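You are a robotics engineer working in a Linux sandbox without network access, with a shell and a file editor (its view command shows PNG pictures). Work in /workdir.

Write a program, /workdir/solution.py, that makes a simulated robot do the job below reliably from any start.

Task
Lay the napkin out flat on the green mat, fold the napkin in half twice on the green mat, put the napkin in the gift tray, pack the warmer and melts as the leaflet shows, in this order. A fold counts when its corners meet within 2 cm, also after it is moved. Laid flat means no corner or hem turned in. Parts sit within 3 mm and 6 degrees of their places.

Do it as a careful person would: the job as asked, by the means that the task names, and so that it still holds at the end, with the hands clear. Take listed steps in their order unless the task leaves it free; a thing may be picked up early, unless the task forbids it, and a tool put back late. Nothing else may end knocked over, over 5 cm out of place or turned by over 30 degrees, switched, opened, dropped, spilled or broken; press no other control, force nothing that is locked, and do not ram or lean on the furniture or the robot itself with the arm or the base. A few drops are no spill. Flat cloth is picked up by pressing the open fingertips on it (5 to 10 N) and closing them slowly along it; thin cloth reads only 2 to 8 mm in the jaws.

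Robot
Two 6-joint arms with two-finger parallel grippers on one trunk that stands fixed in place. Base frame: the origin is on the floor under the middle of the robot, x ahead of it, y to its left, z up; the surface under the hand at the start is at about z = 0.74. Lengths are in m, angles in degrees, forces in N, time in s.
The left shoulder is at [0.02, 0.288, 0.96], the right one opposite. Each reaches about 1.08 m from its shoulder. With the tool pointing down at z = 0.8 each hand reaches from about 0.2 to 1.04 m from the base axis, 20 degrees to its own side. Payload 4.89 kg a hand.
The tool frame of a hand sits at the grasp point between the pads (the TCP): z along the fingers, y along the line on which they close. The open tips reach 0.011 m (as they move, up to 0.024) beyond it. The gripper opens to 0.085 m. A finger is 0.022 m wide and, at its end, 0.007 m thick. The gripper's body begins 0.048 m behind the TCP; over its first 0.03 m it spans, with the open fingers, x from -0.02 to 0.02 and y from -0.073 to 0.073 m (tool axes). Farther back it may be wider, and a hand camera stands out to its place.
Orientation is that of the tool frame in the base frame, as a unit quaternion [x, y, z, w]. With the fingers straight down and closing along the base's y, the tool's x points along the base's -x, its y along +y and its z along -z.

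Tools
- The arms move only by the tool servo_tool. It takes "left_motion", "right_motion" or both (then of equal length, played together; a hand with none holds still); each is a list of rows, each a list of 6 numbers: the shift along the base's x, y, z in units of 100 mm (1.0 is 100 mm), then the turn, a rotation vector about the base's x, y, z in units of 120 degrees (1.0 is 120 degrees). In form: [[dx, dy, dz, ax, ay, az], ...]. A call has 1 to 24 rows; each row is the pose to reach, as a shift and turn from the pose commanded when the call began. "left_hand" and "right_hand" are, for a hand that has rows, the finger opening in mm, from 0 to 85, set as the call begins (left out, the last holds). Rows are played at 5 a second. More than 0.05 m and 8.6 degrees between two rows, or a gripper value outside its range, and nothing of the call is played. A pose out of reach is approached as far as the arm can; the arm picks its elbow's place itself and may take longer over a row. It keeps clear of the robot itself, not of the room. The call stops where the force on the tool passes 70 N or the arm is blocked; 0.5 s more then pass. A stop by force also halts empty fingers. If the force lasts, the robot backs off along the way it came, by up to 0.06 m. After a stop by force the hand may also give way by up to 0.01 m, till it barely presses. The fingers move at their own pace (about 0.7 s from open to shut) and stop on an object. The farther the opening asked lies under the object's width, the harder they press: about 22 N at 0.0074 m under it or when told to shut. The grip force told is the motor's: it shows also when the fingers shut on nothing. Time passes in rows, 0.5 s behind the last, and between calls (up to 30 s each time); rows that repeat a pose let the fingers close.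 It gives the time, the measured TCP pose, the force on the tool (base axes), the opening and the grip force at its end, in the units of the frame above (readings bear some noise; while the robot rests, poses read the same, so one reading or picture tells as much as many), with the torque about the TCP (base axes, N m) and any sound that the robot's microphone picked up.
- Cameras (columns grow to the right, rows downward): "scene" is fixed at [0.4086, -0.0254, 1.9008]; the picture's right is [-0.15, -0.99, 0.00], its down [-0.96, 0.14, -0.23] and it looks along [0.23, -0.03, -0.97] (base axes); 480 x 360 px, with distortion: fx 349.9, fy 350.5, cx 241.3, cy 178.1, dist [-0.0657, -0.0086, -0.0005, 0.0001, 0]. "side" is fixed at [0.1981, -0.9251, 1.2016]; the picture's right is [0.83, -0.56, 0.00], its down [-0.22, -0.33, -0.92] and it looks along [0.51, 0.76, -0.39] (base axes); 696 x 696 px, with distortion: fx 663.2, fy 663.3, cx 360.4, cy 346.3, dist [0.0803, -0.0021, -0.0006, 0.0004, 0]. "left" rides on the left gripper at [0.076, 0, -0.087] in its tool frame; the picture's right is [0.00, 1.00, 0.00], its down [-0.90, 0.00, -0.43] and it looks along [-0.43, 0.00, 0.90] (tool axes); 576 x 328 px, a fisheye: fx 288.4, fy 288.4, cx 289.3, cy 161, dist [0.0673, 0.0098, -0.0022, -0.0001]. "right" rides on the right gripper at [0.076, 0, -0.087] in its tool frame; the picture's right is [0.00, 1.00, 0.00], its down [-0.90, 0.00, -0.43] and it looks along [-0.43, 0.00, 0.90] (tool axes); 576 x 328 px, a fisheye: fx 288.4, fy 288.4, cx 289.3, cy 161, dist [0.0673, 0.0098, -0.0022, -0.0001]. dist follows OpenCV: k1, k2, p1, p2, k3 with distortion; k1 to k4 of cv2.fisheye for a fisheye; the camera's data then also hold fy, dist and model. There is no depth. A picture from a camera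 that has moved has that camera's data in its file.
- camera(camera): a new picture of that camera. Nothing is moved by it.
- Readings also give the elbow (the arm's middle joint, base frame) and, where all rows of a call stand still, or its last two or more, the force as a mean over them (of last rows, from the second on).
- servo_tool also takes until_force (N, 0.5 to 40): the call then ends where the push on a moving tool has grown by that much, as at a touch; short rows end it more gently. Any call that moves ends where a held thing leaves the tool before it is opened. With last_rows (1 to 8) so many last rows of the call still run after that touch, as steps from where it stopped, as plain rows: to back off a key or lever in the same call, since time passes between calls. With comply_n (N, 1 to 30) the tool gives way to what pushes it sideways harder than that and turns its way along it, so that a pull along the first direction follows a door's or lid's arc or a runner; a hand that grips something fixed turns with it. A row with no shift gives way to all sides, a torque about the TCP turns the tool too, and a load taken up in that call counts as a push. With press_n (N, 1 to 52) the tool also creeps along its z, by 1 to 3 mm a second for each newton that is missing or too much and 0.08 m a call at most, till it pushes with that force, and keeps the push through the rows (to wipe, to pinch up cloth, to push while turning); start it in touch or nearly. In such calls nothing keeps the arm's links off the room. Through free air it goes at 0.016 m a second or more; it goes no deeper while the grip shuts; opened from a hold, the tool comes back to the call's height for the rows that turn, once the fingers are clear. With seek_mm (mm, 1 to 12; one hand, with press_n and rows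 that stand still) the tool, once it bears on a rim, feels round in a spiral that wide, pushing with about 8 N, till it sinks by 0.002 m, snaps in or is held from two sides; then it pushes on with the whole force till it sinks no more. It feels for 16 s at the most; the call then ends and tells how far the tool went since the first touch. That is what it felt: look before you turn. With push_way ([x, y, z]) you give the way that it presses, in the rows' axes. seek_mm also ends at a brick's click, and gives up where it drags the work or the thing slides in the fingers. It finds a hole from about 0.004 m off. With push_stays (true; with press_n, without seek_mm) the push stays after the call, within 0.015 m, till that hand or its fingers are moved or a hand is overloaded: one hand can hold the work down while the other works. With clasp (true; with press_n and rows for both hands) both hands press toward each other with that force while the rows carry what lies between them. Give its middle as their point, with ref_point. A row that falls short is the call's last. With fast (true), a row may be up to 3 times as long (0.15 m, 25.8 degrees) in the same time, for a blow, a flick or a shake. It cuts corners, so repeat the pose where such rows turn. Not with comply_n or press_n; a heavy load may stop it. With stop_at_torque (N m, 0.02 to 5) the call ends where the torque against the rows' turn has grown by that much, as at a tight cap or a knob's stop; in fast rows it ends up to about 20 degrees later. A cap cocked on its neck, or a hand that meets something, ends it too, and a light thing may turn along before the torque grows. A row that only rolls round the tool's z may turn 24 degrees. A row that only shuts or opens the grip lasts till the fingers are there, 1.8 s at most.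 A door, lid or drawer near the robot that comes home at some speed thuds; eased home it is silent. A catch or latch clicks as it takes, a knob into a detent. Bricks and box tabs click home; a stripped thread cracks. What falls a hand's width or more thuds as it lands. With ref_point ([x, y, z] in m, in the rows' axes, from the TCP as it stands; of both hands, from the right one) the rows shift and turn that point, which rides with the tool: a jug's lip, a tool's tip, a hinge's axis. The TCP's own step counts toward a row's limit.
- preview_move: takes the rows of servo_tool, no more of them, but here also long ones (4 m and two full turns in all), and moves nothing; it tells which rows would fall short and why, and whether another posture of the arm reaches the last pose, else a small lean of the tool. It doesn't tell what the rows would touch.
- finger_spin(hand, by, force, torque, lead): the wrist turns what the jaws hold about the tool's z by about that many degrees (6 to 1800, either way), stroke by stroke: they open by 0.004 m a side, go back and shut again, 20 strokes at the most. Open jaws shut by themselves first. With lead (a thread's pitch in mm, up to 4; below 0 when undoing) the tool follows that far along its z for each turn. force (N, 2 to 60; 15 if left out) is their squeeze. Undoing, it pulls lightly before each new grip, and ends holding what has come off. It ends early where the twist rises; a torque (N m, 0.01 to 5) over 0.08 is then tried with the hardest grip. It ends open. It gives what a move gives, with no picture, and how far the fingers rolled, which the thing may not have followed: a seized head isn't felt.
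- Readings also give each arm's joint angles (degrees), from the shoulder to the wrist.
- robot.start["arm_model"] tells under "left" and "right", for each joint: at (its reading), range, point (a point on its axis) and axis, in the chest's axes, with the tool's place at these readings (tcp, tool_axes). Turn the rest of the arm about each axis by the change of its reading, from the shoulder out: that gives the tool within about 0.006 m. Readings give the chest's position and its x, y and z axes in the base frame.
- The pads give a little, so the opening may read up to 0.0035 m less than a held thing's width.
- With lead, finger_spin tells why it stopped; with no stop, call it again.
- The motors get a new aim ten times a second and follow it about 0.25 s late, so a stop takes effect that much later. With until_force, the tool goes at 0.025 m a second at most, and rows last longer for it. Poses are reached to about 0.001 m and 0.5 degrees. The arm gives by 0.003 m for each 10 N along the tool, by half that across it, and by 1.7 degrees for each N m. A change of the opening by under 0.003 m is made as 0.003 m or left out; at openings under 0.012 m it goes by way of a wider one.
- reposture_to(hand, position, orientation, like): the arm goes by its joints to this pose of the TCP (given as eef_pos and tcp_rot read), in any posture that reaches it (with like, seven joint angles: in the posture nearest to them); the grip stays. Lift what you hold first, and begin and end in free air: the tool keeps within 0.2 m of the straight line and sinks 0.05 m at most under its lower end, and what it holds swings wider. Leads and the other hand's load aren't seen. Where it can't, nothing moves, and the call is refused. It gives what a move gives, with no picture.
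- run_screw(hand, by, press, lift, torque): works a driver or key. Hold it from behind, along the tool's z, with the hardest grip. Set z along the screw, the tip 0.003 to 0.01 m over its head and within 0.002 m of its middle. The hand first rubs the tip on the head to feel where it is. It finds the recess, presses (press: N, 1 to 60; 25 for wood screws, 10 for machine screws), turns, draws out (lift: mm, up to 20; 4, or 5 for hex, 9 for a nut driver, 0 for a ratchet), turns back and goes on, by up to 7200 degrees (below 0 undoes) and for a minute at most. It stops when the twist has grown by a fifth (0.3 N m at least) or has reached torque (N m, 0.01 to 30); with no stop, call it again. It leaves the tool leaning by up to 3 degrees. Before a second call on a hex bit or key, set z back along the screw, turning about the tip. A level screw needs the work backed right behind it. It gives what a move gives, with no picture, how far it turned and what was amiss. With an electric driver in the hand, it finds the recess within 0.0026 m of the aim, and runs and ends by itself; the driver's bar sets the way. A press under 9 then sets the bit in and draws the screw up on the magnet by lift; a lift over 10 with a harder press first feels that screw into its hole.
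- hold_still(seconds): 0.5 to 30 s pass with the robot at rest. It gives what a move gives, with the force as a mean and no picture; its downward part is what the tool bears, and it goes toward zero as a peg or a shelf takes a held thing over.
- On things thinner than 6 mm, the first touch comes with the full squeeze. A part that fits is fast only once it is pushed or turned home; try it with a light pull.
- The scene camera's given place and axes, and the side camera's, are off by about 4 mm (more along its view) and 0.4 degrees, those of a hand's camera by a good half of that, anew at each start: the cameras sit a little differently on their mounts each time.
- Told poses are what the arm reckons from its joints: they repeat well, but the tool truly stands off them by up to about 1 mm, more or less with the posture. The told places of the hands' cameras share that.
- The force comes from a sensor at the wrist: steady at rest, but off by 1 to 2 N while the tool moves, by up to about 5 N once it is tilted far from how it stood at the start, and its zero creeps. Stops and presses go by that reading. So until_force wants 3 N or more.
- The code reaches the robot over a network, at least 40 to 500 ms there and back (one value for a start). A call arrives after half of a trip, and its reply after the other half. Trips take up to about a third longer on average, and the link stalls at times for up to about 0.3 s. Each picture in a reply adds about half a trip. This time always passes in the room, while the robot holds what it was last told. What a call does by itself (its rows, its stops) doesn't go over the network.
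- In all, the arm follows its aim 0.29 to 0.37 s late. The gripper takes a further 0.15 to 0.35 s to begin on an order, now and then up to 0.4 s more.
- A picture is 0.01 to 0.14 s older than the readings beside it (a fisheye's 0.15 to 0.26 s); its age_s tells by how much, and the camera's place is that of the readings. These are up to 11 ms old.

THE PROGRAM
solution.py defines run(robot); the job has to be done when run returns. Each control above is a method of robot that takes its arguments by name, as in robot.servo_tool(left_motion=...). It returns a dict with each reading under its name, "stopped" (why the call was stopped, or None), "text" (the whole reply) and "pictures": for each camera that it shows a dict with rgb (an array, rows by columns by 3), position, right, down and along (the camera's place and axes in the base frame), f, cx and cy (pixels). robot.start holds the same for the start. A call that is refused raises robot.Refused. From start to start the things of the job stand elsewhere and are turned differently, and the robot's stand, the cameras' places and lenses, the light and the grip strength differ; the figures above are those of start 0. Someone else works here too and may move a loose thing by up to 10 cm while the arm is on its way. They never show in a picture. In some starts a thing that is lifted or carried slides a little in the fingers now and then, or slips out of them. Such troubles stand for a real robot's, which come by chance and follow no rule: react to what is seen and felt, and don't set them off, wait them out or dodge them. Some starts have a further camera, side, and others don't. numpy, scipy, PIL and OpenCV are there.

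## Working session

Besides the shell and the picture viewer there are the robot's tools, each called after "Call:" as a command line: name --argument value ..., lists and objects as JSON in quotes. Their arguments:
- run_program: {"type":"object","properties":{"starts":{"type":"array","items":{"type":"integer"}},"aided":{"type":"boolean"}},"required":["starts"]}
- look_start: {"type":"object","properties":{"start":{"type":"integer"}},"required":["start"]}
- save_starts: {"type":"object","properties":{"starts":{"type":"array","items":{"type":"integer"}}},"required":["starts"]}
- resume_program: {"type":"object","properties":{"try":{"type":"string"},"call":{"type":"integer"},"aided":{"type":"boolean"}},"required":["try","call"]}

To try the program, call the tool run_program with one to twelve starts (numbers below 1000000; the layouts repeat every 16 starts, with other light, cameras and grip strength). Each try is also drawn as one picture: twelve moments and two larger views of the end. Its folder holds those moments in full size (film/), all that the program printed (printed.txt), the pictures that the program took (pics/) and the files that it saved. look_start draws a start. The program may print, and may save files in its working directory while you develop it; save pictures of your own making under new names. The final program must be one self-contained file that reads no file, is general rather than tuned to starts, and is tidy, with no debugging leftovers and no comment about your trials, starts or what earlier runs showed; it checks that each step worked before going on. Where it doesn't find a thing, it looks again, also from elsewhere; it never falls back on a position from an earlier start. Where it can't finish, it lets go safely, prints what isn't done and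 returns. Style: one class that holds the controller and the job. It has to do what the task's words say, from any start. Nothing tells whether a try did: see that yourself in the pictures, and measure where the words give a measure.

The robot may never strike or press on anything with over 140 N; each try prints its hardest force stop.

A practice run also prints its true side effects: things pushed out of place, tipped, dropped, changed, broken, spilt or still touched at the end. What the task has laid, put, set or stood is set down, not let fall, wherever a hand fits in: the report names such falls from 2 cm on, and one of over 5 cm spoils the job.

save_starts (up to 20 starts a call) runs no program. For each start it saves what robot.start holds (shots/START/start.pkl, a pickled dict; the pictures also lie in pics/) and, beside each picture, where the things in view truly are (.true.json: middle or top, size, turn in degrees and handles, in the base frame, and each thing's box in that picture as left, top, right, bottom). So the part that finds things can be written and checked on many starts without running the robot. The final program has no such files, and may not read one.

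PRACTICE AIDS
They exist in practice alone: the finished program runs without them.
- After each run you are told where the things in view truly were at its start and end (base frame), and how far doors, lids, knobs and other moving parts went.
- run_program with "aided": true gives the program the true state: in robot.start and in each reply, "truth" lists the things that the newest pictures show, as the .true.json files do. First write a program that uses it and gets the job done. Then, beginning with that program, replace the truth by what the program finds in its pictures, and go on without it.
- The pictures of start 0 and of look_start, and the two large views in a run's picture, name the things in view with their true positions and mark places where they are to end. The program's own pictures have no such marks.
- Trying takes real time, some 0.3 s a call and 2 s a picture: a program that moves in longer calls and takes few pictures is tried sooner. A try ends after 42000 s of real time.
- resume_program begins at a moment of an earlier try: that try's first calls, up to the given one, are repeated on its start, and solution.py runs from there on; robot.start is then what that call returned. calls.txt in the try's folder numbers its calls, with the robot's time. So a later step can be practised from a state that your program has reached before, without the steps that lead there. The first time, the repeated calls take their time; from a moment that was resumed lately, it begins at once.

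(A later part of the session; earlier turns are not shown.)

```bash
cd /workdir; cat src/a_head.py src/b_motion.py src/c_cloth_vision.py src/g_job.py
```

```text
"""Spread, fold and pack a napkin, then pack a melt warmer and its wax melts into a gift tray."""
from collections import namedtuple
from functools import partial

import cv2
import numpy as np
from scipy import ndimage, optimize
from scipy.spatial.transform import Rotation

HANDS = ("left", "right")
TABLE = 0.74
SHOULDER_Z = 0.96
ARM_AXIS = {"left": np.array([0.06, 0.42]), "right": np.array([0.06, -0.42])}
WRIST_TURN = 173.0     # how far a hand turns either way from the plane of its arm
TIP = 0.023            # how far nearly shut fingertips reach beyond the TCP
MAT = 0.44
NAPKIN = 0.335
INSET = 0.027          # how far from its tip a corner is pinched
NAPKIN_TIME = 1800.0   # the clock time after which the napkin is given up
CELL = 0.0015          # metres per pixel in top views of the mat


def unit(degrees):
    return np.array([np.cos(np.radians(degrees)), np.sin(np.radians(degrees))])


def heading(v):
    return float(np.degrees(np.arctan2(v[1], v[0])))


def wrap(degrees, period=360.0):
    return (degrees + period / 2) % period - period / 2


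def norm(v):
    return np.linalg.norm(v, axis=-1)


def disc(radius):
    size = 2 * int(round(radius)) + 1
    return cv2.getStructuringElement(cv2.MORPH_ELLIPSE, (size, size))


def project(pic, points):
    """Pixels at which a picture shows points of the base frame."""
    d = np.asarray(points, float) - pic["position"]
    x, y, z = d @ pic["right"], d @ pic["down"], d @ pic["along"]
    k = pic.get("dist", np.zeros(5))
    if pic.get("model") == "fisheye":
        r = np.maximum(np.hypot(x, y), 1e-9)
        t = np.arctan2(r, z)
        s = t * np.polyval([k[3], k[2], k[1], k[0], 1.0], t * t) / r
        u, v = x * s, y * s
    else:
        a, b = x / np.maximum(z, 1e-3), y / np.maximum(z, 1e-3)
        r2 = np.minimum(a * a + b * b, 1.5)
        s = np.polyval([k[4], k[1], k[0], 1.0], r2)
        u = a * s + 2 * k[2] * a * b + k[3] * (r2 + 2 * a * a)
        v = b * s + k[2] * (r2 + 2 * b * b) + 2 * k[3] * a * b
    return np.stack([u * pic["f"] + pic["cx"], v * pic.get("fy", pic["f"]) + pic["cy"]], -1)


def grid(centre, half_x, half_y, cell):
    """The x and y of every pixel of a top view; rows run along x, columns along y."""
    xs = centre[0] + np.arange(-round(half_x / cell), round(half_x / cell) + 1) * cell
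    ys = centre[1] + np.arange(-round(half_y / cell), round(half_y / cell) + 1) * cell
    return np.stack(np.meshgrid(xs, ys, indexing="ij"), -1)


def top_view(pic, xy, z):
    """The picture's colours on the level z, and which of them the camera really sees."""
    uv = project(pic, np.concatenate([xy, np.full(xy.shape[:-1] + (1,), z)], -1)).astype(np.float32)
    seen = cv2.remap(pic["free"], uv[..., 0], uv[..., 1], cv2.INTER_LINEAR) == 255
    rgb = cv2.remap(np.ascontiguousarray(pic["rgb"]), uv[..., 0], uv[..., 1], cv2.INTER_LINEAR)
    return rgb.astype(np.float32), seen


def tints(rgb):
    """Red over green and green over blue, as logarithms: they hardly change with shade."""
    logs = np.log(rgb + 8.0)
    return logs[..., 0] - logs[..., 1], logs[..., 1] - logs[..., 2]


def terracotta(rgb):
    """Which pixels have the napkin's colour, also where the red is overexposed."""
    red, yellow = tints(rgb)
    return (red > np.interp(rgb[..., 0], [235, 252], [0.4, 0.3])) & (red > 0.75 * yellow)


def largest(mask, weight=None):
    labels, count = ndimage.label(mask)
    if not count:
        return np.zeros(mask.shape, bool)
    sizes = ndimage.sum(mask if weight is None else weight, labels, np.arange(1, count + 1))
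    return labels == 1 + np.argmax(sizes)


class GiftPacker:
    """The controller and the job.

    A pose is [x, y, z, yaw, lean x, lean y]. Yaw is the heading of the hand: its camera trails
    and its jaws close across it. Lean is the level way in which the fingers point, in degrees.
    """

    def __init__(self, robot):
        self.robot = robot
        self.now = robot.start
        self.mat = None
        self.twist = {}
        self.tips_tried = []
        self.hems_tried = []
        self.camera_errors = {}
        self.tray = None
        self.loose = {}
        self.packed = []

    # ------------------------------------------------------------------ motion

    @staticmethod
    def attitude(pose):
        lean = Rotation.from_rotvec([pose[5], -pose[4], 0.0], degrees=True)
        return lean * Rotation.from_euler("yz", [180.0, pose[3]], degrees=True)

    @staticmethod
    def facing(hand, xy):
        """The heading of the arm's plane when the hand is over xy."""
        out = xy - ARM_AXIS[hand]
        offset = np.degrees(np.arcsin(min(0.134 / norm(out), 1.0)))
        return heading(out) + (offset if hand == "left" else -offset)

    def pose(self, hand):
        place, turn = np.array(self.now[hand + "_eef_pos"]), Rotation.from_quat(self.now[hand + "_tcp_rot"])
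        along = turn.apply([0.0, 0.0, 1.0])
        lean = along[:2] / max(norm(along[:2]), 1e-9) * np.degrees(np.arccos(np.clip(-along[2], -1, 1)))
        upright = Rotation.from_rotvec([-lean[1], lean[0], 0.0], degrees=True) * turn
        facing = self.facing(hand, place[:2])
        return np.array([*place, facing + wrap(heading(upright.apply([-1.0, 0.0, 0.0])) - facing), *lean])

    def width(self, hand):
        return self.now[hand + "_width"]

    def reaches(self, hand, pose):
        along = self.attitude(pose).apply([0.0, 0.0, 1.0])
        wrist = np.asarray(pose[:3]) - 0.242 * along
        out = wrist[:2] - ARM_AXIS[hand]
        pitch = np.arctan2(along[:2] @ out / norm(out), -along[2])
        radius = np.sqrt(max(out @ out - 0.134 ** 2, 0.0))
        return np.hypot(radius - 0.1 * np.cos(pitch), wrist[2] - 0.1 * np.sin(pitch) - SHOULDER_Z) < 0.802

    def placed(self, xy, z, yaw, lean, ahead=0.0):
        """The pose that puts the point `ahead` of the TCP at xy and z."""
        pose = np.array([*xy, z, yaw, *lean])
        pose[:3] -= self.attitude(pose).apply([0.0, 0.0, ahead])
        return pose

    def aim(self, hand, xy, z, yaw=0.0, lean=(0.0, 0.0), ahead=0.0):
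        """Like placed, but where the arm would fall short the hand leans outward as needed."""
        facing, out = self.facing(hand, xy), unit(heading(xy - ARM_AXIS[hand]))
        yaw = np.clip(yaw, facing - WRIST_TURN, facing + WRIST_TURN)
        for more in range(0, 62, 2):
            pose = self.placed(xy, z, yaw, np.asarray(lean) + more * out, ahead)
            if self.reaches(hand, pose):
                break
        return pose

    def raised(self, hand, z):
        pose = self.pose(hand)
        return self.aim(hand, pose[:2], max(z, pose[2]), pose[3], pose[4:])

    def call(self, name, **arguments):
        self.now = getattr(self.robot, name)(**arguments)
        return self.now["stopped"]

    def go(self, paths, speed=0.24, grip=None, **options):
        """Take the hands through lists of poses together. Returns why the move stopped, or None."""
        paths = {hand: [self.pose(hand), *np.atleast_2d(path)] for hand, path in paths.items()}
        count = max(len(path) for path in paths.values())
        paths = {hand: np.array(path + path[-1:] * (count - len(path))) for hand, path in paths.items()}
        spans = np.full(count - 1, 1e-3)
        for path in paths.values():
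            turns = Rotation.concatenate([self.attitude(pose) for pose in path])
            steps = np.diff(path, axis=0)
            angles = np.maximum(np.degrees((turns[1:] * turns[:-1].inv()).magnitude()), norm(steps[:, 3:]))
            spans = np.maximum(spans, np.maximum(norm(steps[:, :3]) / speed, angles / 40.0))
        knots = np.concatenate([[0.0], np.cumsum(spans)])
        pace = np.ones(int(np.ceil(knots[-1] / 0.2)) + (knots[-1] > 0.3))
        pace[[0, -1]] = 0.5
        times = np.cumsum(pace) / pace.sum() * knots[-1]
        poses = {hand: np.array([np.interp(times, knots, column) for column in path.T]).T
                 for hand, path in paths.items()}
        origin = {hand: path[0] for hand, path in paths.items()}
        for part in np.array_split(np.arange(len(times)), -(-len(times) // 24)):
            arguments = dict(options)
            for hand in paths:
                back = self.attitude(origin[hand]).inv()
                arguments[hand + "_motion"] = [
                    [*((pose[:3] - origin[hand][:3]) * 10).tolist(),
                     *((self.attitude(pose) * back).as_rotvec(degrees=True) / 120).tolist()]
                    for pose in poses[hand][part]]
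                if grip and hand in grip:
                    arguments[hand + "_hand"] = float(grip[hand])
                origin[hand] = poses[hand][part[-1]]
            if self.call("servo_tool", **arguments):
                return self.now["stopped"]
        short = max(norm(self.pose(hand)[:3] - path[-1, :3]) for hand, path in paths.items())
        return "fell short" if short > 0.015 else None

    def stay(self, hands, rows=1, grip=None, **options):
        """Rows that stand still: to open, shut or press."""
        for hand in hands:
            options[hand + "_motion"] = [[0.0] * 6] * rows
            if grip is not None:
                options[hand + "_hand"] = float(grip)
        return self.call("servo_tool", **options)

    def look(self, camera):
        return self.unmasked(camera, self.robot.camera(camera=camera)["pictures"][camera])

    def unmasked(self, camera, pic):
        """The picture with "free" added: the pixels that the camera's own fingers do not cover."""
        free = np.full(pic["rgb"].shape[:2], 255, np.uint8)
        if camera in HANDS:
            pose, half = self.pose(camera), self.width(camera) / 2
            tip = 0.027 - 0.014 * (half / 0.0425) ** 3
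            for side in (-1, 1):
                for x, ys, zs in ((0.013, (-0.003, 0.011), (-0.03, tip)), (0.018, (0.0, 0.018), (-0.04, tip - 0.022)),
                                  (0.022, (-0.006, 0.034), (-0.06, tip - 0.036))):
                    box = [(sx * x, side * (half + y), z) for sx in (-1, 1) for y in ys for z in zs]
                    pixels = project(pic, pose[:3] + self.attitude(pose).apply(box))
                    cv2.fillConvexPoly(free, cv2.convexHull(pixels.astype(np.int32)), 0)
        lab = cv2.cvtColor(np.asarray(pic["rgb"], np.float32) / 255, cv2.COLOR_RGB2Lab) * np.float32([0.7, 1, 1])
        pic = dict(pic, free=free, lab=cv2.GaussianBlur(lab, (0, 0), 0.7))
        return nudged(pic, self.camera_errors[camera]) if camera in self.camera_errors else pic

    # ------------------------------------------------------------------ seeing the mat and the napkin

    @staticmethod
    def spot_mat(pics):
        """The middle of the green square, from pictures that may each show only part of it."""
        cell = 0.004
        xy = grid((0.7, 0.1), 0.55, 0.7, cell)
        votes = np.zeros(xy.shape[:2], np.float32)
        for pic in pics:
            rgb, seen = top_view(pic, xy, TABLE)
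            red, yellow = tints(cv2.GaussianBlur(rgb, (0, 0), 1.0))
            green = seen & (red < -0.1) & (yellow > 0.22)
            votes += cv2.morphologyEx(green.astype(np.uint8), cv2.MORPH_OPEN, disc(2))
        side = int(round(MAT / cell)) | 1
        inside = cv2.boxFilter(np.minimum(votes, 1.0), -1, (side, side), borderType=cv2.BORDER_CONSTANT)
        if inside.max() < 0.3:
            return None
        return xy[inside > inside.max() - 0.002].mean(0)

    @staticmethod
    def napkin_mask(pic, xy, z):
        """Where the level z shows the napkin's terracotta, with the stripes between."""
        rgb, seen = top_view(pic, xy, z)
        rgb = cv2.GaussianBlur(rgb, (0, 0), 0.8)
        strong = seen & terracotta(rgb) & (rgb[..., 0] > 45)
        return cv2.morphologyEx(strong.astype(np.uint8), cv2.MORPH_CLOSE, disc(5)) > 0

    def see_cloth(self, pic):
        """The napkin as seen from above: its mask, its area and its outline."""
        xy = grid(self.mat + (0.07, 0.08), 0.30, 0.31, CELL)
        rgb, seen = top_view(pic, xy, TABLE + 0.003)
        rgb = cv2.GaussianBlur(rgb, (0, 0), 0.8)
        red = tints(rgb)[0]
        on_mat = seen & (np.abs(xy - self.mat).max(-1) < MAT / 2 - 0.007)
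        green = on_mat & (red < -0.08)
        if green.sum() < 500:
            return None
        mat_red, mat_light = np.median(red[green]), np.median(rgb[..., 1][green])
        strong = seen & (terracotta(rgb) | on_mat & (red > 0.22)) & (rgb[..., 0] > 0.3 * mat_light)
        pale = on_mat & (red > 0.2 * mat_red) & ((rgb[..., 0] > 0.95 * mat_light) | (red > 0.25))
        strong = cv2.morphologyEx(strong.astype(np.uint8), cv2.MORPH_CLOSE, disc(5)) > 0
        mask = cv2.morphologyEx((strong | pale).astype(np.uint8), cv2.MORPH_OPEN, disc(1)) > 0
        labels, count = ndimage.label(mask)
        sizes = ndimage.sum(strong & on_mat, labels, np.arange(count + 1)) * CELL ** 2
        mask = ndimage.binary_fill_holes(mask & (sizes > 0.0003)[labels])
        rim = mask & ~ndimage.binary_erosion(mask) & ndimage.binary_erosion(seen, iterations=3)
        if rim.sum() < 20:
            return None
        return {"xy": xy, "rgb": rgb, "mask": mask, "area": mask.sum() * CELL ** 2, "outline": xy[rim]}

    @staticmethod
    def inward_at(cloth, point, radius=0.045):
        """The way from a point of the outline into the napkin, and how much of a disc there it fills."""
        near = cloth["xy"][cloth["mask"]] - point
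        near = near[norm(near) < radius]
        if not len(near):
            return 0.0, 0.0
        return heading(near.mean(0)), len(near) * CELL ** 2 / (np.pi * radius ** 2)

    @staticmethod
    def edges_round(outline, tip, inward, nearest, farthest):
        """The angle between the two edges at some distance from a tip, and the point where they would meet."""
        ring = outline[(norm(outline - tip) > nearest) & (norm(outline - tip) < farthest)]
        across = (ring - tip) @ unit(inward + 90)
        edges = []
        for points in (ring[across > 0], ring[across <= 0]):
            if len(points) < 8:
                return 0.0, tip
            middle = points.mean(0)
            way = np.linalg.svd(points - middle, full_matrices=False)[2][0]
            edges.append((middle, way * np.sign(way @ (middle - tip))))
        (first, one), (second, other) = edges
        angle = abs(wrap(heading(one) - heading(other)))
        if not 30 < angle < 150:
            return angle, tip
        return angle, first + one * np.linalg.solve(np.column_stack([one, -other]), second - first)[0]

    def corner_near(self, cloth, place, inward, within):
        """The tip of the outline near a place, and how far it is from being a plain square corner."""
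        outline = cloth["outline"]
        near = outline[norm(outline - place) < within]
        if len(near) < 8:
            return None
        tip = near[np.argmin(near @ unit(inward))]
        angle = self.edges_round(outline, tip, inward, 0.008, 0.04)[0]
        wide, apex = self.edges_round(outline, tip, inward, 0.04, 0.11)
        cut = (tip - apex) @ unit(inward)
        flaw = max((angle - 90) / 24, (90 - angle) / 42, abs(wide - 90) / 16, cut / 0.011, norm(tip - apex) / 0.018)
        return {"tip": tip, "inward": inward, "angle": angle, "wide": wide, "gap": cut, "flaw": flaw, "clean": flaw < 1.35}

    @staticmethod
    def square_corner(cloth, tip, ways):
        """Where two edges meet that run along ways from about a tip. None if they are not seen."""
        if cloth is None:
            return None
        for within in (0.025, 0.012):
            local = (cloth["outline"] - tip) @ ways.T
            edges = [local[(np.abs(local[:, 1 - k] - 0.026) < 0.016) & (np.abs(local[:, k]) < within), k] for k in (0, 1)]
            if min(map(len, edges)) < 8:
                return None
            tip = tip + [np.median(edge) for edge in edges] @ ways
        return tip

    def corners(self, cloth):
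        """The four corners of a napkin that lies roughly square, counterclockwise from the near left one."""
        turn = wrap(cv2.minAreaRect(cloth["outline"].astype(np.float32) * 1000)[2], 90)
        return [self.corner_near(cloth, self.mat, inward, 1.0) for inward in turn - 45 + 90 * np.arange(4)]

    def measure(self, cloth):
        """The lengths of the four sides, and how far the outline strays from them."""
        tips = np.array([corner["tip"] for corner in self.corners(cloth)])
        sides = np.roll(tips, -1, 0) - tips
        inside = np.min([(cloth["outline"] - tip) @ unit(heading(side) + 90) for tip, side in zip(tips, sides)], 0)
        return norm(sides), np.abs(inside).max()

    def is_flat(self, cloth, slack):
        corners, (sides, stray) = self.corners(cloth), self.measure(cloth)
        return (all(corner["clean"] and np.abs(corner["tip"] - self.mat).max() < MAT / 2 for corner in corners)
                and sides.min() > NAPKIN - 0.019 - 2 * slack and stray < 0.012 + slack
                and cloth["area"] > 0.91 * NAPKIN ** 2)

    def is_folded(self, cloth, times, slack):
        sides, stray = self.measure(cloth)
        wanted = NAPKIN / 2 * np.array([1, 2, 1, 2] if times == 1 else [1, 1, 1, 1])
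        return np.abs(sides - wanted).max() < 0.024 + 2 * slack and stray < 0.014 + 0.003 * times + 2 * slack


    # ------------------------------------------------------------------ the job

    def find_mat(self):
        pics = [self.unmasked(camera, self.robot.start["pictures"][camera]) for camera in ("scene", "left")]
        for xy in ((0.55, 0.15), (0.7, 0.35), (0.7, 0.0)):
            self.mat = self.spot_mat(pics)
            if self.mat is not None:
                return True
            pics.append(self.view(np.array(xy), 1.15, 0, "left"))
        return False

    def get_bearings(self):
        """Find the mat and the tray, and learn how both hand cameras sit."""
        if not self.find_mat():
            return False
        self.go({"left": self.park("left")})
        if not self.find_tray():
            return False
        self.go({"right": [self.raised("right", 0.95), self.aim("right", self.on_mat(-0.2, -0.62), 1.0)]})
        self.fit_sockets("left")
        return True

    def pack_napkin(self):
        """Spread, fold and stow the napkin. Each look at it decides what comes next."""
        folds = None
        while self.now["clock"] < NAPKIN_TIME:
            cloth = self.survey()
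            if cloth is None:
                folds = None
                if not self.fetch():
                    return False
                continue
            slack = np.interp(self.now["clock"], [400, 900], [0.0, 0.005])
            before, folds = folds, 0 if self.is_flat(cloth, slack) else None
            for times in (1, 2):
                if before in (times - 1, times) and self.is_folded(cloth, times, slack):
                    folds = times
            self.describe(cloth, folds)
            if folds is None:
                done = self.spread(cloth)
            elif folds < 2:
                self.hems_tried = []
                done = self.turn_over(cloth) if folds else self.drape(cloth)
            else:
                done = self.find_tray() and self.stow(cloth)
                if done and self.is_stowed(0.23):
                    return True
            if not done:
                self.note("abandon", shot=True)
                self.abandon()
        return False

    def clear_hands(self):
        self.go({hand: [self.raised(hand, 0.9), self.park(hand)] for hand in HANDS})

    def work(self):
        steps = {"finding the mat and the tray": self.get_bearings, "the napkin": self.pack_napkin,
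                 "finding the sockets": self.find_tray}
        steps.update({"the " + name: partial(self.pack, name) for name in PARTS})
        try:
            for name, step in list(steps.items()):
                if not step():
                    break
                del steps[name]
        except self.robot.Refused as refusal:
            print("The robot refused a move:", refusal)
            self.put_down()
        if self.mat is not None:
            self.clear_hands()
        print("Not done: " + ", ".join(steps) if steps else "The gift tray is packed.")

    def put_down(self):
        """Lower whatever a hand still holds until it touches, and let it go."""
        for hand in HANDS:
            if self.now[hand + "_grasp_force"] > 2:
                pose = self.pose(hand)
                self.go({hand: pose + (TABLE + TIP - pose[2]) * UP}, speed=0.025, until_force=5)
                self.stay([hand], grip=min(1000 * self.width(hand) + 12, 85))


def run(robot):
    GiftPacker(robot).work()
```

```bash
cd /workdir; cat src/z_dev.py src/run24.py src/run26.py src/x_common.py; cat cc.py sh.py st.py fq.py; ls runs/037*
```

```text
import time, json, os
class Dev(GiftPacker):
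    CAP=5400; STEPS=[]; BACK=0.037; IRON=True
    STROKE=[(0.016,0.01,0.0),(0.024,0.022,0.004),(0.035,0.02,0.01),(0.042,0.013,0.014),(0.046,0.006,0.016)]
    def __init__(self, robot):
        super().__init__(robot); self.t0=time.time(); self.k=0; self.truth=robot.start.get('truth'); self.logf=open('log.txt','w'); self.released=None; self.npic=0
    def w(self,*a): print(f"[{time.time()-self.t0:.0f}s c{self.now['clock']}]",*a,file=self.logf,flush=True)
    def call(self,name,**a):
        if time.time()-self.t0>self.CAP: raise TimeoutError
        r=super().call(name,**a); n=self.now
        self.w('  ',name,{k:(len(v) if k.endswith('motion') else v) for k,v in a.items()},'STOP '+str(r) if r else '',*[f"|{h[0]} {np.round(self.pose(h),4).tolist()[:3]}{np.round(self.pose(h)[3:]).tolist()} F{n[h+'_ft_force']} w{n[h+'_width']} g{n[h+'_grasp_force']}" for h in HANDS if h+'_motion' in a])
        known=('clock','left','right','chest')
        for line in n['text'].split('\n'):
            if not line.startswith(known): self.w('      TEXT',line[:300])
        return r
    def look(self,camera):
        r=self.robot.camera(camera=camera); self.truth=r.get('truth') or self.truth; self.npic+=1
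        self.w('   look',camera,self.npic); self.pic=self.unmasked(camera,r['pictures'][camera])
        with open('truth.txt','a') as f: print(json.dumps({'cam':camera,'n':self.npic,'pos':list(self.pic['position']),'truth':r.get('truth'),'mat':None if self.mat is None else list(self.mat),**{h:[list(self.pose(h)),self.width(h)] for h in HANDS}}),file=f)
        return self.pic
    def shots(self,hands=HANDS):
        for h in hands: self.look(h)
    def true(self,name):
        for t in self.truth or []:
            if t['name']==name and 'top' not in t: return t
    def describe(self,cloth,folds):
        corners,(sides,stray)=self.corners(cloth),self.measure(cloth)
        self.note(f"SEEN {folds} "+" ".join("%.1f"%c["flaw"] for c in corners)+f" {np.round(sides*1000).astype(int)} {stray:.3f}",cloth,[c["tip"] for c in corners])
    def note(self,text,cloth=None,marks=(),side=False,shot=False):
        if shot: self.shots()
        if side:
            try: self.look('side')
            except Exception: self.look('scene')
        n=self.true('napkin'); self.k+=1
        self.w(f'N{self.k}',text,'' if cloth is None else f"area {cloth['area']:.4f}",'' if not n else f"TRUE open {n['lies_open']} top {n['top_z']} "+str(np.round((np.array(n['own_corners'])-[*self.mat,TABLE])*1000).astype(int).tolist()))
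        if cloth is not None:
            im=cloth['rgb'].astype(np.uint8).copy(); o=cloth['xy'][0,0]
            px=lambda p:(int((p[1]-o[1])/CELL),int((p[0]-o[0])/CELL))
            for p in marks: cv2.circle(im,px(p),7,(0,0,255),2)
            if n:
                for p in n['own_corners']: cv2.circle(im,px(p),3,(0,255,255),-1)
            im=np.ascontiguousarray(im[::-1,::-1][50:,40:]); cv2.putText(im,text[:30],(3,50),0,0.7,(255,255,255),2)
            cv2.imwrite(f'n{self.k:02d}.png',im[...,::-1])
TN={'tealight':'beeswax tealight','warmer':'melt warmer','dish':'warmer dish',**{k+' melt':k+' wax melt' for k in ('red','pink','orange','purple','green')}}
def _report(self,name,what,state,*more):
    t=self.true(TN[name])
    self.w('P',name,what,None if state is None else f"{np.round(state[:3]*1000,1).tolist()} tilt {tilt_of(state):.0f}",*more,'' if not t else f"TRUE {t['centre']} {t['tilt']}"+('' if state is None else f" err {np.round((state[:3]-t['centre'])*1000,1).tolist()}"))
Dev.report=_report; Dev.OFF={}
def _go(self,paths,speed=0.24,grip=None,**o):
    r=GiftPacker.go(self,paths,speed,grip,**o)
    for h,p in paths.items():
        d=self.pose(h)-np.atleast_2d(p)[-1]
        if not r and (norm(d[:3])>0.004 or norm(d[3:])>2.5): self.w('SHORT',h,np.round(d,3).tolist())
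    return r
Dev.go=_go
def start_no(): return int(os.getcwd().split('start')[-1].split('_')[0].split('/')[0]) if 'start' in os.getcwd() else 0
def run(robot):
    c=Dev(robot); c.fits=[]; j=start_no(); c.CAP=5400
    c.FOLD_INSET=(0.033,0.044)[j%2]; c.DEEP,c.TILT=((0.056,2.4),(0.076,1.9))[j//2%2]
    c.w('VAR',c.FOLD_INSET,c.DEEP)
    try: c.work()
    except TimeoutError: print('cap')
def setup(robot):
    c=Dev(robot); c.fits=[]; c.mat=np.array([0.748,0.296]); c.tray=state_at([0.6816,-0.056,0.0])
    c.camera_errors={'right':np.array([-2.0,-1.8,1.9,3.2,-6.3,-2.3])/1000,'left':np.array([0.8,1.8,-1.2,-0.5,-1.8,-2.8])/1000}
    return c
def run_no(): 
    b=os.path.basename(os.getcwd())[:3]
    return int(b) if b.isdigit() else 0
def fold2(c,cloth,H=0.05,d0=0.078,d1=0.03,PL=25,PL2=20,PR=10,W=0.05,UP0=0.0055,GAP=0.013,stow=False):
    K=c.corners(cloth); hems={'left':[K[0],K[3]],'right':[K[1],K[2]]}
    def ends(): return [np.mean([k['tip'] for k in hems[h]],0) for h in HANDS]
    Q,P=ends(); line=heading(P-Q); u=unit(line)
    L=lambda xy,up,p,w=0.0: c.fingers('left',xy,up,line,p*u,w)
    R=lambda xy,up,p,w=0.0: c.fingers('right',xy,up,line+180,-p*u,w)
    c.go({'left':[c.raised('left',0.86),L(Q,0.075,10,W)],'right':[c.raised('right',0.86),R(P-0.016*u,0.075,PR,0.038)]},grip={'left':1000*W,'right':38})
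    for h in HANDS:
        seen=c.see_cloth(c.look(h)); hems[h]=[c.corner_near(seen,k['tip'],k['inward'],0.025) or k for k in hems[h]]
    Q,P=ends(); line=heading(P-Q); u=unit(line); c.note('tips '+str([np.round((k['tip']-c.mat)*1000).astype(int).tolist() for h in HANDS for k in hems[h]]))
    G=P-0.016*u; r=0.147; Q=G-r*u
    c.go({'right':R(G,0.004,PR,0.038)},0.15); c.bear_down(['right'],6); c.stay(['right'],grip=0,press_n=6); c.empty(['right'])
    c.note(f"pinched {c.width('right')}")
    up=lambda h: R(Q+(np.sqrt(r*r-(h+0.004)**2)-0.002)*u,h,PR*(1-h/H))
    c.go({'right':[up(H/2),up(H)]},0.1)
    S=Q+d0*u
    c.go({'left':[L(S-0.02*u,0.035,PL,W),L(S,UP0,PL,W)]},0.12); c.look('left'); c.note('astride')
    c.go({'left':L(S,UP0,PL,GAP)},grip={'left':1000*GAP}); c.stay(['left'],2); c.look('left'); c.note('narrowed')
    c.go({'left':L(Q+d1*u,UP0,PL2,GAP)},0.05); c.look('left'); c.note('slid')
    c.stay(['left'],grip=0); c.empty(['left']); c.look('left'); c.note(f"gripped {c.width('left')}",side=True)
    a,b=c.grip_point('left'),c.grip_point('right'); span=norm(a-b); c.w('span',span)
    def at(m,up,way,wide,pl=5,pr=13):
        return c.side_by_side(m,up,way,wide,apart=(pl,pr))
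    m=(a+b)[:2]/2
    if not c.carry([at(m,0.065,line,span,10,8),at(m,0.19,line,span)],0.12): c.w('LOST')
    goal=np.array([c.mat[0]-0.1,c.mat[1]-0.14]); hang=goal+(0,0.215)
    way=lambda m: max(-180,c.facing('left',m+(0.065,0.0))-WRIST_TURN+2)
    span=c.tauten(lambda w: at(m,0.19,line,w),span,span+0.012,0.002) or span
    c.look('left'); c.note(f'up {c.tension():.1f} {span:.3f}')
    if not c.carry([at(m+(hang-m)*f,0.19,line+(way(hang)-line)*f,span) for f in (0.25,0.5,0.75,1)],0.15): c.w('LOST')
    c.note(f'hang {c.tension():.1f} {span:.3f}',side=True)
    if not c.carry([at(goal+(0,y),z,way(goal+(0,y)),span) for y,z in ((0.205,0.16),(0.135,0.135),(0.09,0.1),(0.0,0.011))],0.14): c.w('LOST')
    c.look('left'); c.note('laid')
    c.stay(HANDS,grip=30)
    c.go({h:[c.pose(h)+0.03*UP,c.raised(h,0.86)] for h in HANDS},0.15); c.shots(); c.note('clear',side=True)
def stow2(c,cloth,deep=0.026,gap=0.012,tilt=2.0,span=0.136):
    ends=np.array([k['tip'] for k in c.corners(cloth)[1:3]]); w=deep+gap; apart=(13,5.5)
    def at(up):
        line=heading(ends[1]-ends[0])
        return c.side_by_side(ends.mean(0)+(w/2-gap)*unit(line+90),up,line,span,tilt,w,apart)
    if c.go({h:[c.raised(h,0.9),p+0.1*UP,p] for h,p in at(0.05).items()},grip=dict.fromkeys(HANDS,1000*w)): return False
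    ends=c.ends_seen(ends,heading(ends[1]-ends[0])+90)
    if ends is None or c.go(at(0.003),0.15): return False
    c.bear_down(HANDS,3); c.look('right'); c.note('pinned')
    for o in (0.016,0.0): c.with_inner_fingers_still(o,press_n=3)
    c.empty(HANDS); c.note(f"swept {c.width('left')} {c.width('right')}",shot=True)
    start,span,line=c.grip_middle(),c.span(),heading(ends[1]-ends[0]); square=np.degrees(c.tray[5])
    def over_bay(left,up): return c.side_by_side(c.on_tray(BAY+0.004,left),up,square,span,apart=apart)
    end=deep-NAPKIN/4-0.008
    if not c.carry([c.side_by_side(start-0.02*unit(line+90),0.012,line,span,apart=apart),over_bay(0.145,0.054),over_bay(0.06,0.054)],0.1): return False
    c.note('over',side=True)
    if not c.carry([over_bay(end+0.02,0.036),over_bay(end,0.026)],0.08): return False
    c.note('landed',side=True,shot=True)
    c.with_inner_fingers_still(0.026)
    c.go({h:c.pose(h)+0.09*UP for h in HANDS},0.12); c.note('left in bay',shot=True,side=True)
def run(robot):
    c=setup(robot)
    cloth=c.see_cloth(c.look('left')); c.note('SEEN 1',cloth)
    v=[{},dict(H=0.065,d0=0.066,W=0.046,GAP=0.017)][run_no()%2]; c.w('VAR',v)
    fold2(c,cloth,**v)
    C=np.array(c.true('napkin')['own_corners'])
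    if norm(C[:,None]-C).max()>0.024: return
    cloth=c.survey(); c.describe(cloth,2 if c.is_folded(cloth,2,0.0) else None)
    stow2(c,cloth)

def reach(w): return 0.0245-0.057*(0.9954-np.sqrt(1-(w/114-0.096)**2))
def tn(c,text,cam='scene'):
    c.look(cam); c.note(text)
def tc(c): return np.array(c.true('napkin')['own_corners'])[:,:2]
def pair(c,mid,up,line,span,pitch,lean=(0,0),ahead=TIP,yaws=None):
    """hands on a line that runs from the left hand to the right one"""
    out={}
    for h,s,way,p in (('left',-1,line,pitch[0]),('right',1,line+180,pitch[1])):
        now=c.pose(h)[3] if yaws is None else yaws[h]
        out[h]=c.aim(h,mid+s*span/2*unit(line),TABLE+up+0.011*abs(np.sin(np.radians(p))),now+wrap(way-now,180),p*unit(way)+lean,ahead)
    return out
def shift(c,v,dz=0.0,**k):
    row=[[*(v*10).tolist(),dz*10,0,0,0]]
    return c.call('servo_tool',left_motion=row,right_motion=row,**k)
def scoop(c,a,b,inward,deep,gap,tilt,pitch,yaws,force=4,steps=1):
    """a, b: points of the fold for left and right; inward: way into the cloth"""
    line=heading(b-a); span=norm(b-a); w=(deep+gap)*1000; u=unit(inward); mid=(a+b)/2+(deep-gap)/2*u
    c.go({h:[c.raised(h,0.84),p] for h,p in pair(c,mid,0.05,line,span,pitch,tilt*u,yaws=yaws).items()},grip=dict.fromkeys(HANDS,w))
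    c.go(pair(c,mid,0.005,line,span,pitch,tilt*u),0.15); c.bear_down(HANDS,force); c.shots()
    if steps>1:
        shift(c,u*(w-16)/2000,left_hand=16.0,right_hand=16.0,press_n=force); w=16; c.shots()
    shift(c,u*(w/2000-0.002),left_hand=0.0,right_hand=0.0,press_n=force); c.shots(); c.note('scooped')
def scoop2(c,a,b,inward,deep,gap,tilt,pitch,yaws,force=4,mid_w=36,more=5):
    line=heading(b-a); span=norm(b-a); w=(deep+gap)*1000; u=unit(inward); mid=(a+b)/2+(deep-gap)/2*u
    c.go({h:[c.raised(h,0.84),p] for h,p in pair(c,mid,0.05,line,span,pitch,tilt*u,yaws=yaws).items()},grip=dict.fromkeys(HANDS,w))
    c.go(pair(c,mid,0.004+reach(w)-TIP,line,span,pitch,tilt*u),0.15); c.bear_down(HANDS,force); c.shots()
    shift(c,u*(w-mid_w)/2000,left_hand=float(mid_w),right_hand=float(mid_w),press_n=force); c.shots(); c.note('half')
    row=[[*(u*(mid_w/2000-0.004)*10).tolist(),0,more*u[1]/120,-more*u[0]/120,0]]
    c.call('servo_tool',left_motion=row,right_motion=row,left_hand=0.0,right_hand=0.0,press_n=force); c.shots(); c.note('scooped')
def gather(c,hands,w,force=3.2,step=4.5):
    c.bear_down(hands,force)
    for o in np.linspace(w,13,int(round((w-13)/step))+1)[1:]: c.stay(hands,grip=o,press_n=force)
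    c.stay(hands,grip=0,press_n=force)
def smooth(c,hands,w,way,force=3.2,steps=4):
    """open under press while the inner finger stays put"""
    c.bear_down(hands,force)
    for o in np.linspace(14,w,steps):
        a={}
        for h in hands:
            a[h+'_motion']=[[*(unit(way)*(o/1000-c.width(h))*5).tolist(),0,0,0,0]]; a[h+'_hand']=float(o)
        c.call('servo_tool',press_n=force,**a)
def tipat(c,h,xy,up,way,pitch=0.0,w=0.0):
    now=c.pose(h)[3]
    return c.aim(h,xy,TABLE+up+0.011*abs(np.sin(np.radians(pitch))),now+wrap(way-now,180),pitch*unit(way),reach(w) if w else TIP)
def probe(c,poses):
    a={}
    for h,p in poses.items():
        o=c.pose(h); a[h+'_motion']=[[*((p[:3]-o[:3])*10).tolist(),*((c.attitude(p)*c.attitude(o).inv()).as_rotvec(degrees=True)/120).tolist()]]
    try: return c.robot.preview_move(**a)['text'][:200]
    except Exception as e: return repr(e)
def plough(c,edges,inward,deep,stack,pitch,yaws,force=5,gap=0.008,step=0.007):
    """edges: hand -> point of the edge"""
    u=unit(inward)
    def geo(h,w,lift):
        th=np.arcsin(min(lift/(w+0.007),0.2)); p=pitch[h]
        return c.aim(h,edges[h]+(deep-w/2)*u,TABLE+(w/2+0.007)*np.sin(th)+0.011*abs(np.sin(np.radians(p))),yaws[h],np.degrees(th)*u+p*unit(yaws[h]),reach(w*1000))
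    w0=deep+gap; P={h:geo(h,w0,stack+0.0005) for h in edges}; up=lambda z: np.array([0,0,z,0,0,0])
    if c.go({h:[c.raised(h,0.84),P[h]+up(0.04)] for h in edges},grip=dict.fromkeys(edges,w0*1000)): return False
    c.go({h:P[h]+up(0.002) for h in edges},0.15); c.bear_down(edges,force)
    ws=list(np.linspace(w0,0.013,int(round((w0-0.013)/step))+1)[1:])+[0.004]
    for k,w in enumerate(ws):
        a={}
        for h in edges:
            Q=geo(h,w,stack+0.0005+0.0002*k)
            a[h+'_motion']=[[*((Q[:3]-P[h][:3])*10).tolist(),*((c.attitude(Q)*c.attitude(P[h]).inv()).as_rotvec(degrees=True)/120).tolist()]]; a[h+'_hand']=float(w*1000*(w>0.01)); P[h]=Q
        c.call('servo_tool',press_n=force,**a)
        if k==1: c.look('left'); c.note('half')
    c.shots(); c.note('ploughed')
    return True
import sys,re,json,cv2,numpy as np,pk,solution as S
# cc.py OUT size half 'note:cam,note:cam' runs... : crops round the true corners (layers 3,4) at the picture last taken by cam before each note
out,size,half=sys.argv[1],int(sys.argv[2]),float(sys.argv[3]); rows=[]
for d in sys.argv[5:]:
    looks=pk.looks(d); L=open(d+'/log.txt').read().split('\n'); row=[]
    for spec in sys.argv[4].split(','):
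        key,cam,*nth=spec.split(':'); nth=int(nth[0]) if nth else 0; last={}; got=[]; order=None
        for l in L:
            m=re.search(r'look (\w+) (\d+)',l)
            if m: last[m.group(1)]=int(m.group(2))
            m=re.match(r'\[\d+s c[\d.]+\] N\d+ (.*)',l)
            if m and m.group(1).startswith('SEEN 0'):
                C=np.array(eval(l[l.index('[[',l.index('TRUE')):])); i=np.argsort(C[:,0]); n=i[:2][np.argsort(C[i[:2],1])]; fa=i[2:][np.argsort(C[i[2:],1])]; order=[fa[0],fa[1],n[1],n[0]]
            if m and m.group(1).startswith(key) and cam in last and order: got.append((last[cam],order))
        if len(got)<=nth: row.append(np.zeros((size,size,3),np.uint8)); continue
        f,t=looks[got[nth][0]-1]; p=pk.load(f); th=pk.things(t)
        if 'napkin' not in th: row.append(np.zeros((size,size,3),np.uint8)); continue
        C=np.array(th['napkin']['own_corners'])[got[nth][1]]; P=C[2:].mean(0)
        if cam=='left' and key in('swept','opened','stroked','landed'): P=P+[0,-0.02,0]
        u=S.project(p,P); h=half*p['f']/np.linalg.norm(P-p['position']); s=size/2/h
        im=cv2.warpAffine(p['rgb'][...,::-1].copy(),np.array([[s,0,size/2-s*u[0]],[0,s,size/2-s*u[1]]]),(size,size),flags=cv2.INTER_CUBIC)
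        for j,c in enumerate(S.project(p,C)):
            q=((c-u)*s+size/2).astype(int); cv2.circle(im,tuple(q.tolist()),2,(255,255,0),-1); cv2.putText(im,str(j+1),(int(q[0])+3,int(q[1])-2),0,0.4,(255,0,0),1)
        cv2.putText(im,d[-2:]+' '+key,(2,14),0,0.5,(0,255,255),1); row.append(im)
    rows.append(np.hstack(row))
cv2.imwrite(out,np.vstack(rows))
import sys,re,cv2,numpy as np,pk,solution as S
# sh.py OUT run size cols half_side half_hand notes... : crops of all pictures taken just before the listed notes (numbers)
out,d,size,cols,hs,hh=sys.argv[1],sys.argv[2],int(sys.argv[3]),int(sys.argv[4]),float(sys.argv[5]),float(sys.argv[6]); want=sys.argv[7:]
looks=pk.looks(d); ims=[]; last={}; got={}
for l in open(d+'/log.txt'):
    m=re.search(r'look (\w+) (\d+)',l)
    if m: last[m.group(1)[0:2]]=int(m.group(2))
    m=re.match(r'\[\d+s c[\d.]+\] N(\d+) (\S+)',l)
    if m: got[m.group(1)]=(m.group(2),dict(last))
for w in want:
    k=re.match(r'\d+',w).group(); name,last=got[k]
    for cam in w[len(k):] or 'lrs':
        f,t=looks[last[{'l':'le','r':'ri','s':'si','c':'sc'}[cam]]-1]; p=pk.load(f); rgb=p['rgb'][...,::-1].copy()
        n=pk.things(t).get('napkin'); C=np.array(n['own_corners']) if n else np.zeros((0,3))
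        if cam in 'sc':
            P=np.array(n['centre']) if n else np.array(t['left'][0][:3]); u=S.project(p,P); h=hs*p['f']/np.linalg.norm(P-p['position'])
        else: u=np.array([289,164]); h=hh
        s=size/2/h; im=cv2.warpAffine(rgb,np.array([[s,0,size/2-s*u[0]],[0,s,size/2-s*u[1]]]),(size,size),flags=cv2.INTER_CUBIC)
        for j,c in enumerate(S.project(p,C) if n else []):
            q=np.clip((c-u)*s+size/2,-999,9999).astype(int); cv2.circle(im,tuple(q.tolist()),2,(255,255,0),-1); cv2.putText(im,'abcd'[j],(int(q[0])+3,int(q[1])-2),0,0.4,(255,0,0),1)
        cv2.putText(im,f'{k} {name} {cam}',(2,14),0,0.5,(0,255,255),1); ims.append(im)
while len(ims)%cols: ims.append(ims[0]*0)
cv2.imwrite(out,np.vstack([np.hstack(ims[k:k+cols]) for k in range(0,len(ims),cols)]))
import re,glob,sys,numpy as np,ast
for d in sorted(glob.glob(sys.argv[1]+'_start*')):
    print('==',d); out=[]
    for l in open(d+'/log.txt'):
        m=re.match(r'\[\d+s c([\d.]+)\] (N\d+|VAR|SHORT|hem|\s+TEXT) ?(.*)',l)
        if not m: continue
        t,k,r=m.groups(); t=int(float(t))
        if k=='VAR': out.append(r); continue
        if k=='hem': out.append('hem'+r[0]); continue
        if 'TEXT' in k:
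            if 'left the' in r or 'force' in r or 'block' in r: out.append('!!'+r[15:60])
            continue
        if k=='SHORT': continue
        w=r.split()
        if w[0]=='SEEN': out.append(f'\n  {t} {k} S{w[1]}'+(' '+' '.join(w[2:6]) if w[1]=='None' else ''))
        elif w[0]=='trail': out.append(w[1])
        elif w[0] in('corner',): out.append(w[1])
        elif w[0] in ('abandon','lifted','opened','stroked','hang','tips','ends'): out.append(w[0])
        elif w[0]=='swept': out.append(f'swept({float(w[1])*1000:.1f},{float(w[2])*1000:.1f})')
        elif w[0].startswith('stowed'): out.append(r[:34])
    print(' '.join(out))
import re,glob,sys,numpy as np,ast
# fq.py RUN : accuracy by stage, corners in layer order
for d in sorted(glob.glob(sys.argv[1]+'_*')):
    L=open(d+'/log.txt').read().split('\n'); print('==',d[-7:],L[0].split('VAR')[-1]); line=''; order=None; swept=0
    for l in L:
        m=re.match(r'\[\d+s c([\d.]+)\] N\d+ (.*?) ?(area [\d.]+)? ?TRUE open (\S+) top (\S+) (\[\[.*\]\])',l)
        if not m: continue
        t=m.group(2); C=np.array(ast.literal_eval(m.group(6))); D=np.linalg.norm(C[:,None]-C,axis=-1); D2=np.linalg.norm((C[:,None]-C)[...,:2],axis=-1)
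        f=lambda C:''.join('(%d,%d,%d)'%tuple(c) for c in C)
        if t.startswith('SEEN 0'):
            i=np.argsort(C[:,0]); n=i[:2][np.argsort(C[i[:2],1])]; fa=i[2:][np.argsort(C[i[2:],1])]; order=[fa[0],fa[1],n[1],n[0]]
            print('  flat',m.group(4),f(C[order]),[int(D2[order[k],order[(k+1)%4]]) for k in range(4)])
        elif order is None: continue
        elif t.startswith('SEEN 1'): print('  f1',f(C[order]),int(D[order[0],order[1]]),int(D[order[2],order[3]])); swept=0
        elif t.startswith('swept') and D.max()>150: print('   sw',t[6:],f(C[order[2:]]))
        elif t.startswith('SEEN 2') and not swept: print('  f2',f(C[order]),f'{D.max():.0f}/{D2.max():.0f}'); swept=1
        elif t.startswith(('swept','swung','landed','unpl','stowed')): print(f'   {t[:4]} {D.max():.0f}/{D2.max():.0f}',f(C[order]) if t.startswith('stowed') and 'not' not in t else '',end='\n' if t.startswith('stowed') else '')
runs/037_start64:
calls.txt
film
film.png
log.txt
n01.png
n02.png
n03.png
n04.png
n05.png
n06.png
n08.png
n09.png
n10.png
n11.png
n13.png
n14.png
n15.png
n16.png
n18.png
n20.png
n23.png
n26.png
n29.png
n32.png
n37.png
pics
printed.txt
solution.py
truth.txt

runs/037_start65:
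calls.txt
film
film.png
log.txt
n01.png
n02.png
n03.png
n04.png
n05.png
n06.png
n08.png
n11.png
n14.png
n19.png
pics
printed.txt
solution.py
truth.txt

runs/037_start66:
calls.txt
film
film.png
log.txt
n01.png
n02.png
n03.png
n04.png
n05.png
n06.png
n08.png
n11.png
n14.png
n19.png
pics
printed.txt
solution.py
truth.txt

runs/037_start67:
calls.txt
film
film.png
log.txt
n01.png
n02.png
n03.png
n04.png
n05.png
n06.png
n07.png
n08.png
n10.png
n12.png
n14.png
n16.png
n18.png
n19.png
n20.png
n21.png
n23.png
n24.png
n25.png
n26.png
n27.png
n28.png
pics
printed.txt
solution.py
truth.txt

runs/037_start68:
calls.txt
film
film.png
log.txt
n01.png
n02.png
n03.png
n04.png
n05.png
n06.png
n08.png
n10.png
n11.png
n12.png
n13.png
n15.png
n17.png
n18.png
n19.png
n20.png
n22.png
pics
printed.txt
solution.py
truth.txt

runs/037_start69:
calls.txt
film
film.png
log.txt
n01.png
n02.png
n03.png
n04.png
n06.png
n07.png
n08.png
n09.png
n11.png
n14.png
n17.png
n22.png
pics
printed.txt
solution.py
truth.txt

runs/037_start70:
calls.txt
film
film.png
log.txt
n01.png
n02.png
n03.png
n04.png
n05.png
n06.png
n08.png
n11.png
n14.png
n19.png
pics
printed.txt
solution.py
truth.txt

runs/037_start71:
calls.txt
film
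film.png
log.txt
n01.png
n02.png
n03.png
n04.png
n06.png
n08.png
n11.png
n14.png
n19.png
pics
printed.txt
solution.py
truth.txt

runs/037_start72:
calls.txt
film
film.png
log.txt
n01.png
n02.png
n03.png
n04.png
n06.png
n08.png
n11.png
n14.png
n19.png
pics
printed.txt
solution.py
truth.txt

runs/037_start73:
calls.txt
film
film.png
log.txt
n01.png
n02.png
n03.png
n04.png
n05.png
n06.png
n08.png
n11.png
n14.png
n19.png
pics
printed.txt
solution.py
truth.txt

runs/037_start74:
calls.txt
film
film.png
log.txt
n01.png
n02.png
n03.png
n04.png
n06.png
n08.png
n10.png
n12.png
n14.png
n17.png
n20.png
n25.png
pics
printed.txt
solution.py
truth.txt

runs/037_start75:
calls.txt
film
film.png
log.txt
n01.png
n02.png
n03.png
n04.png
n05.png
n06.png
n08.png
n11.png
n14.png
n19.png
pics
printed.txt
solution.py
truth.txt
```

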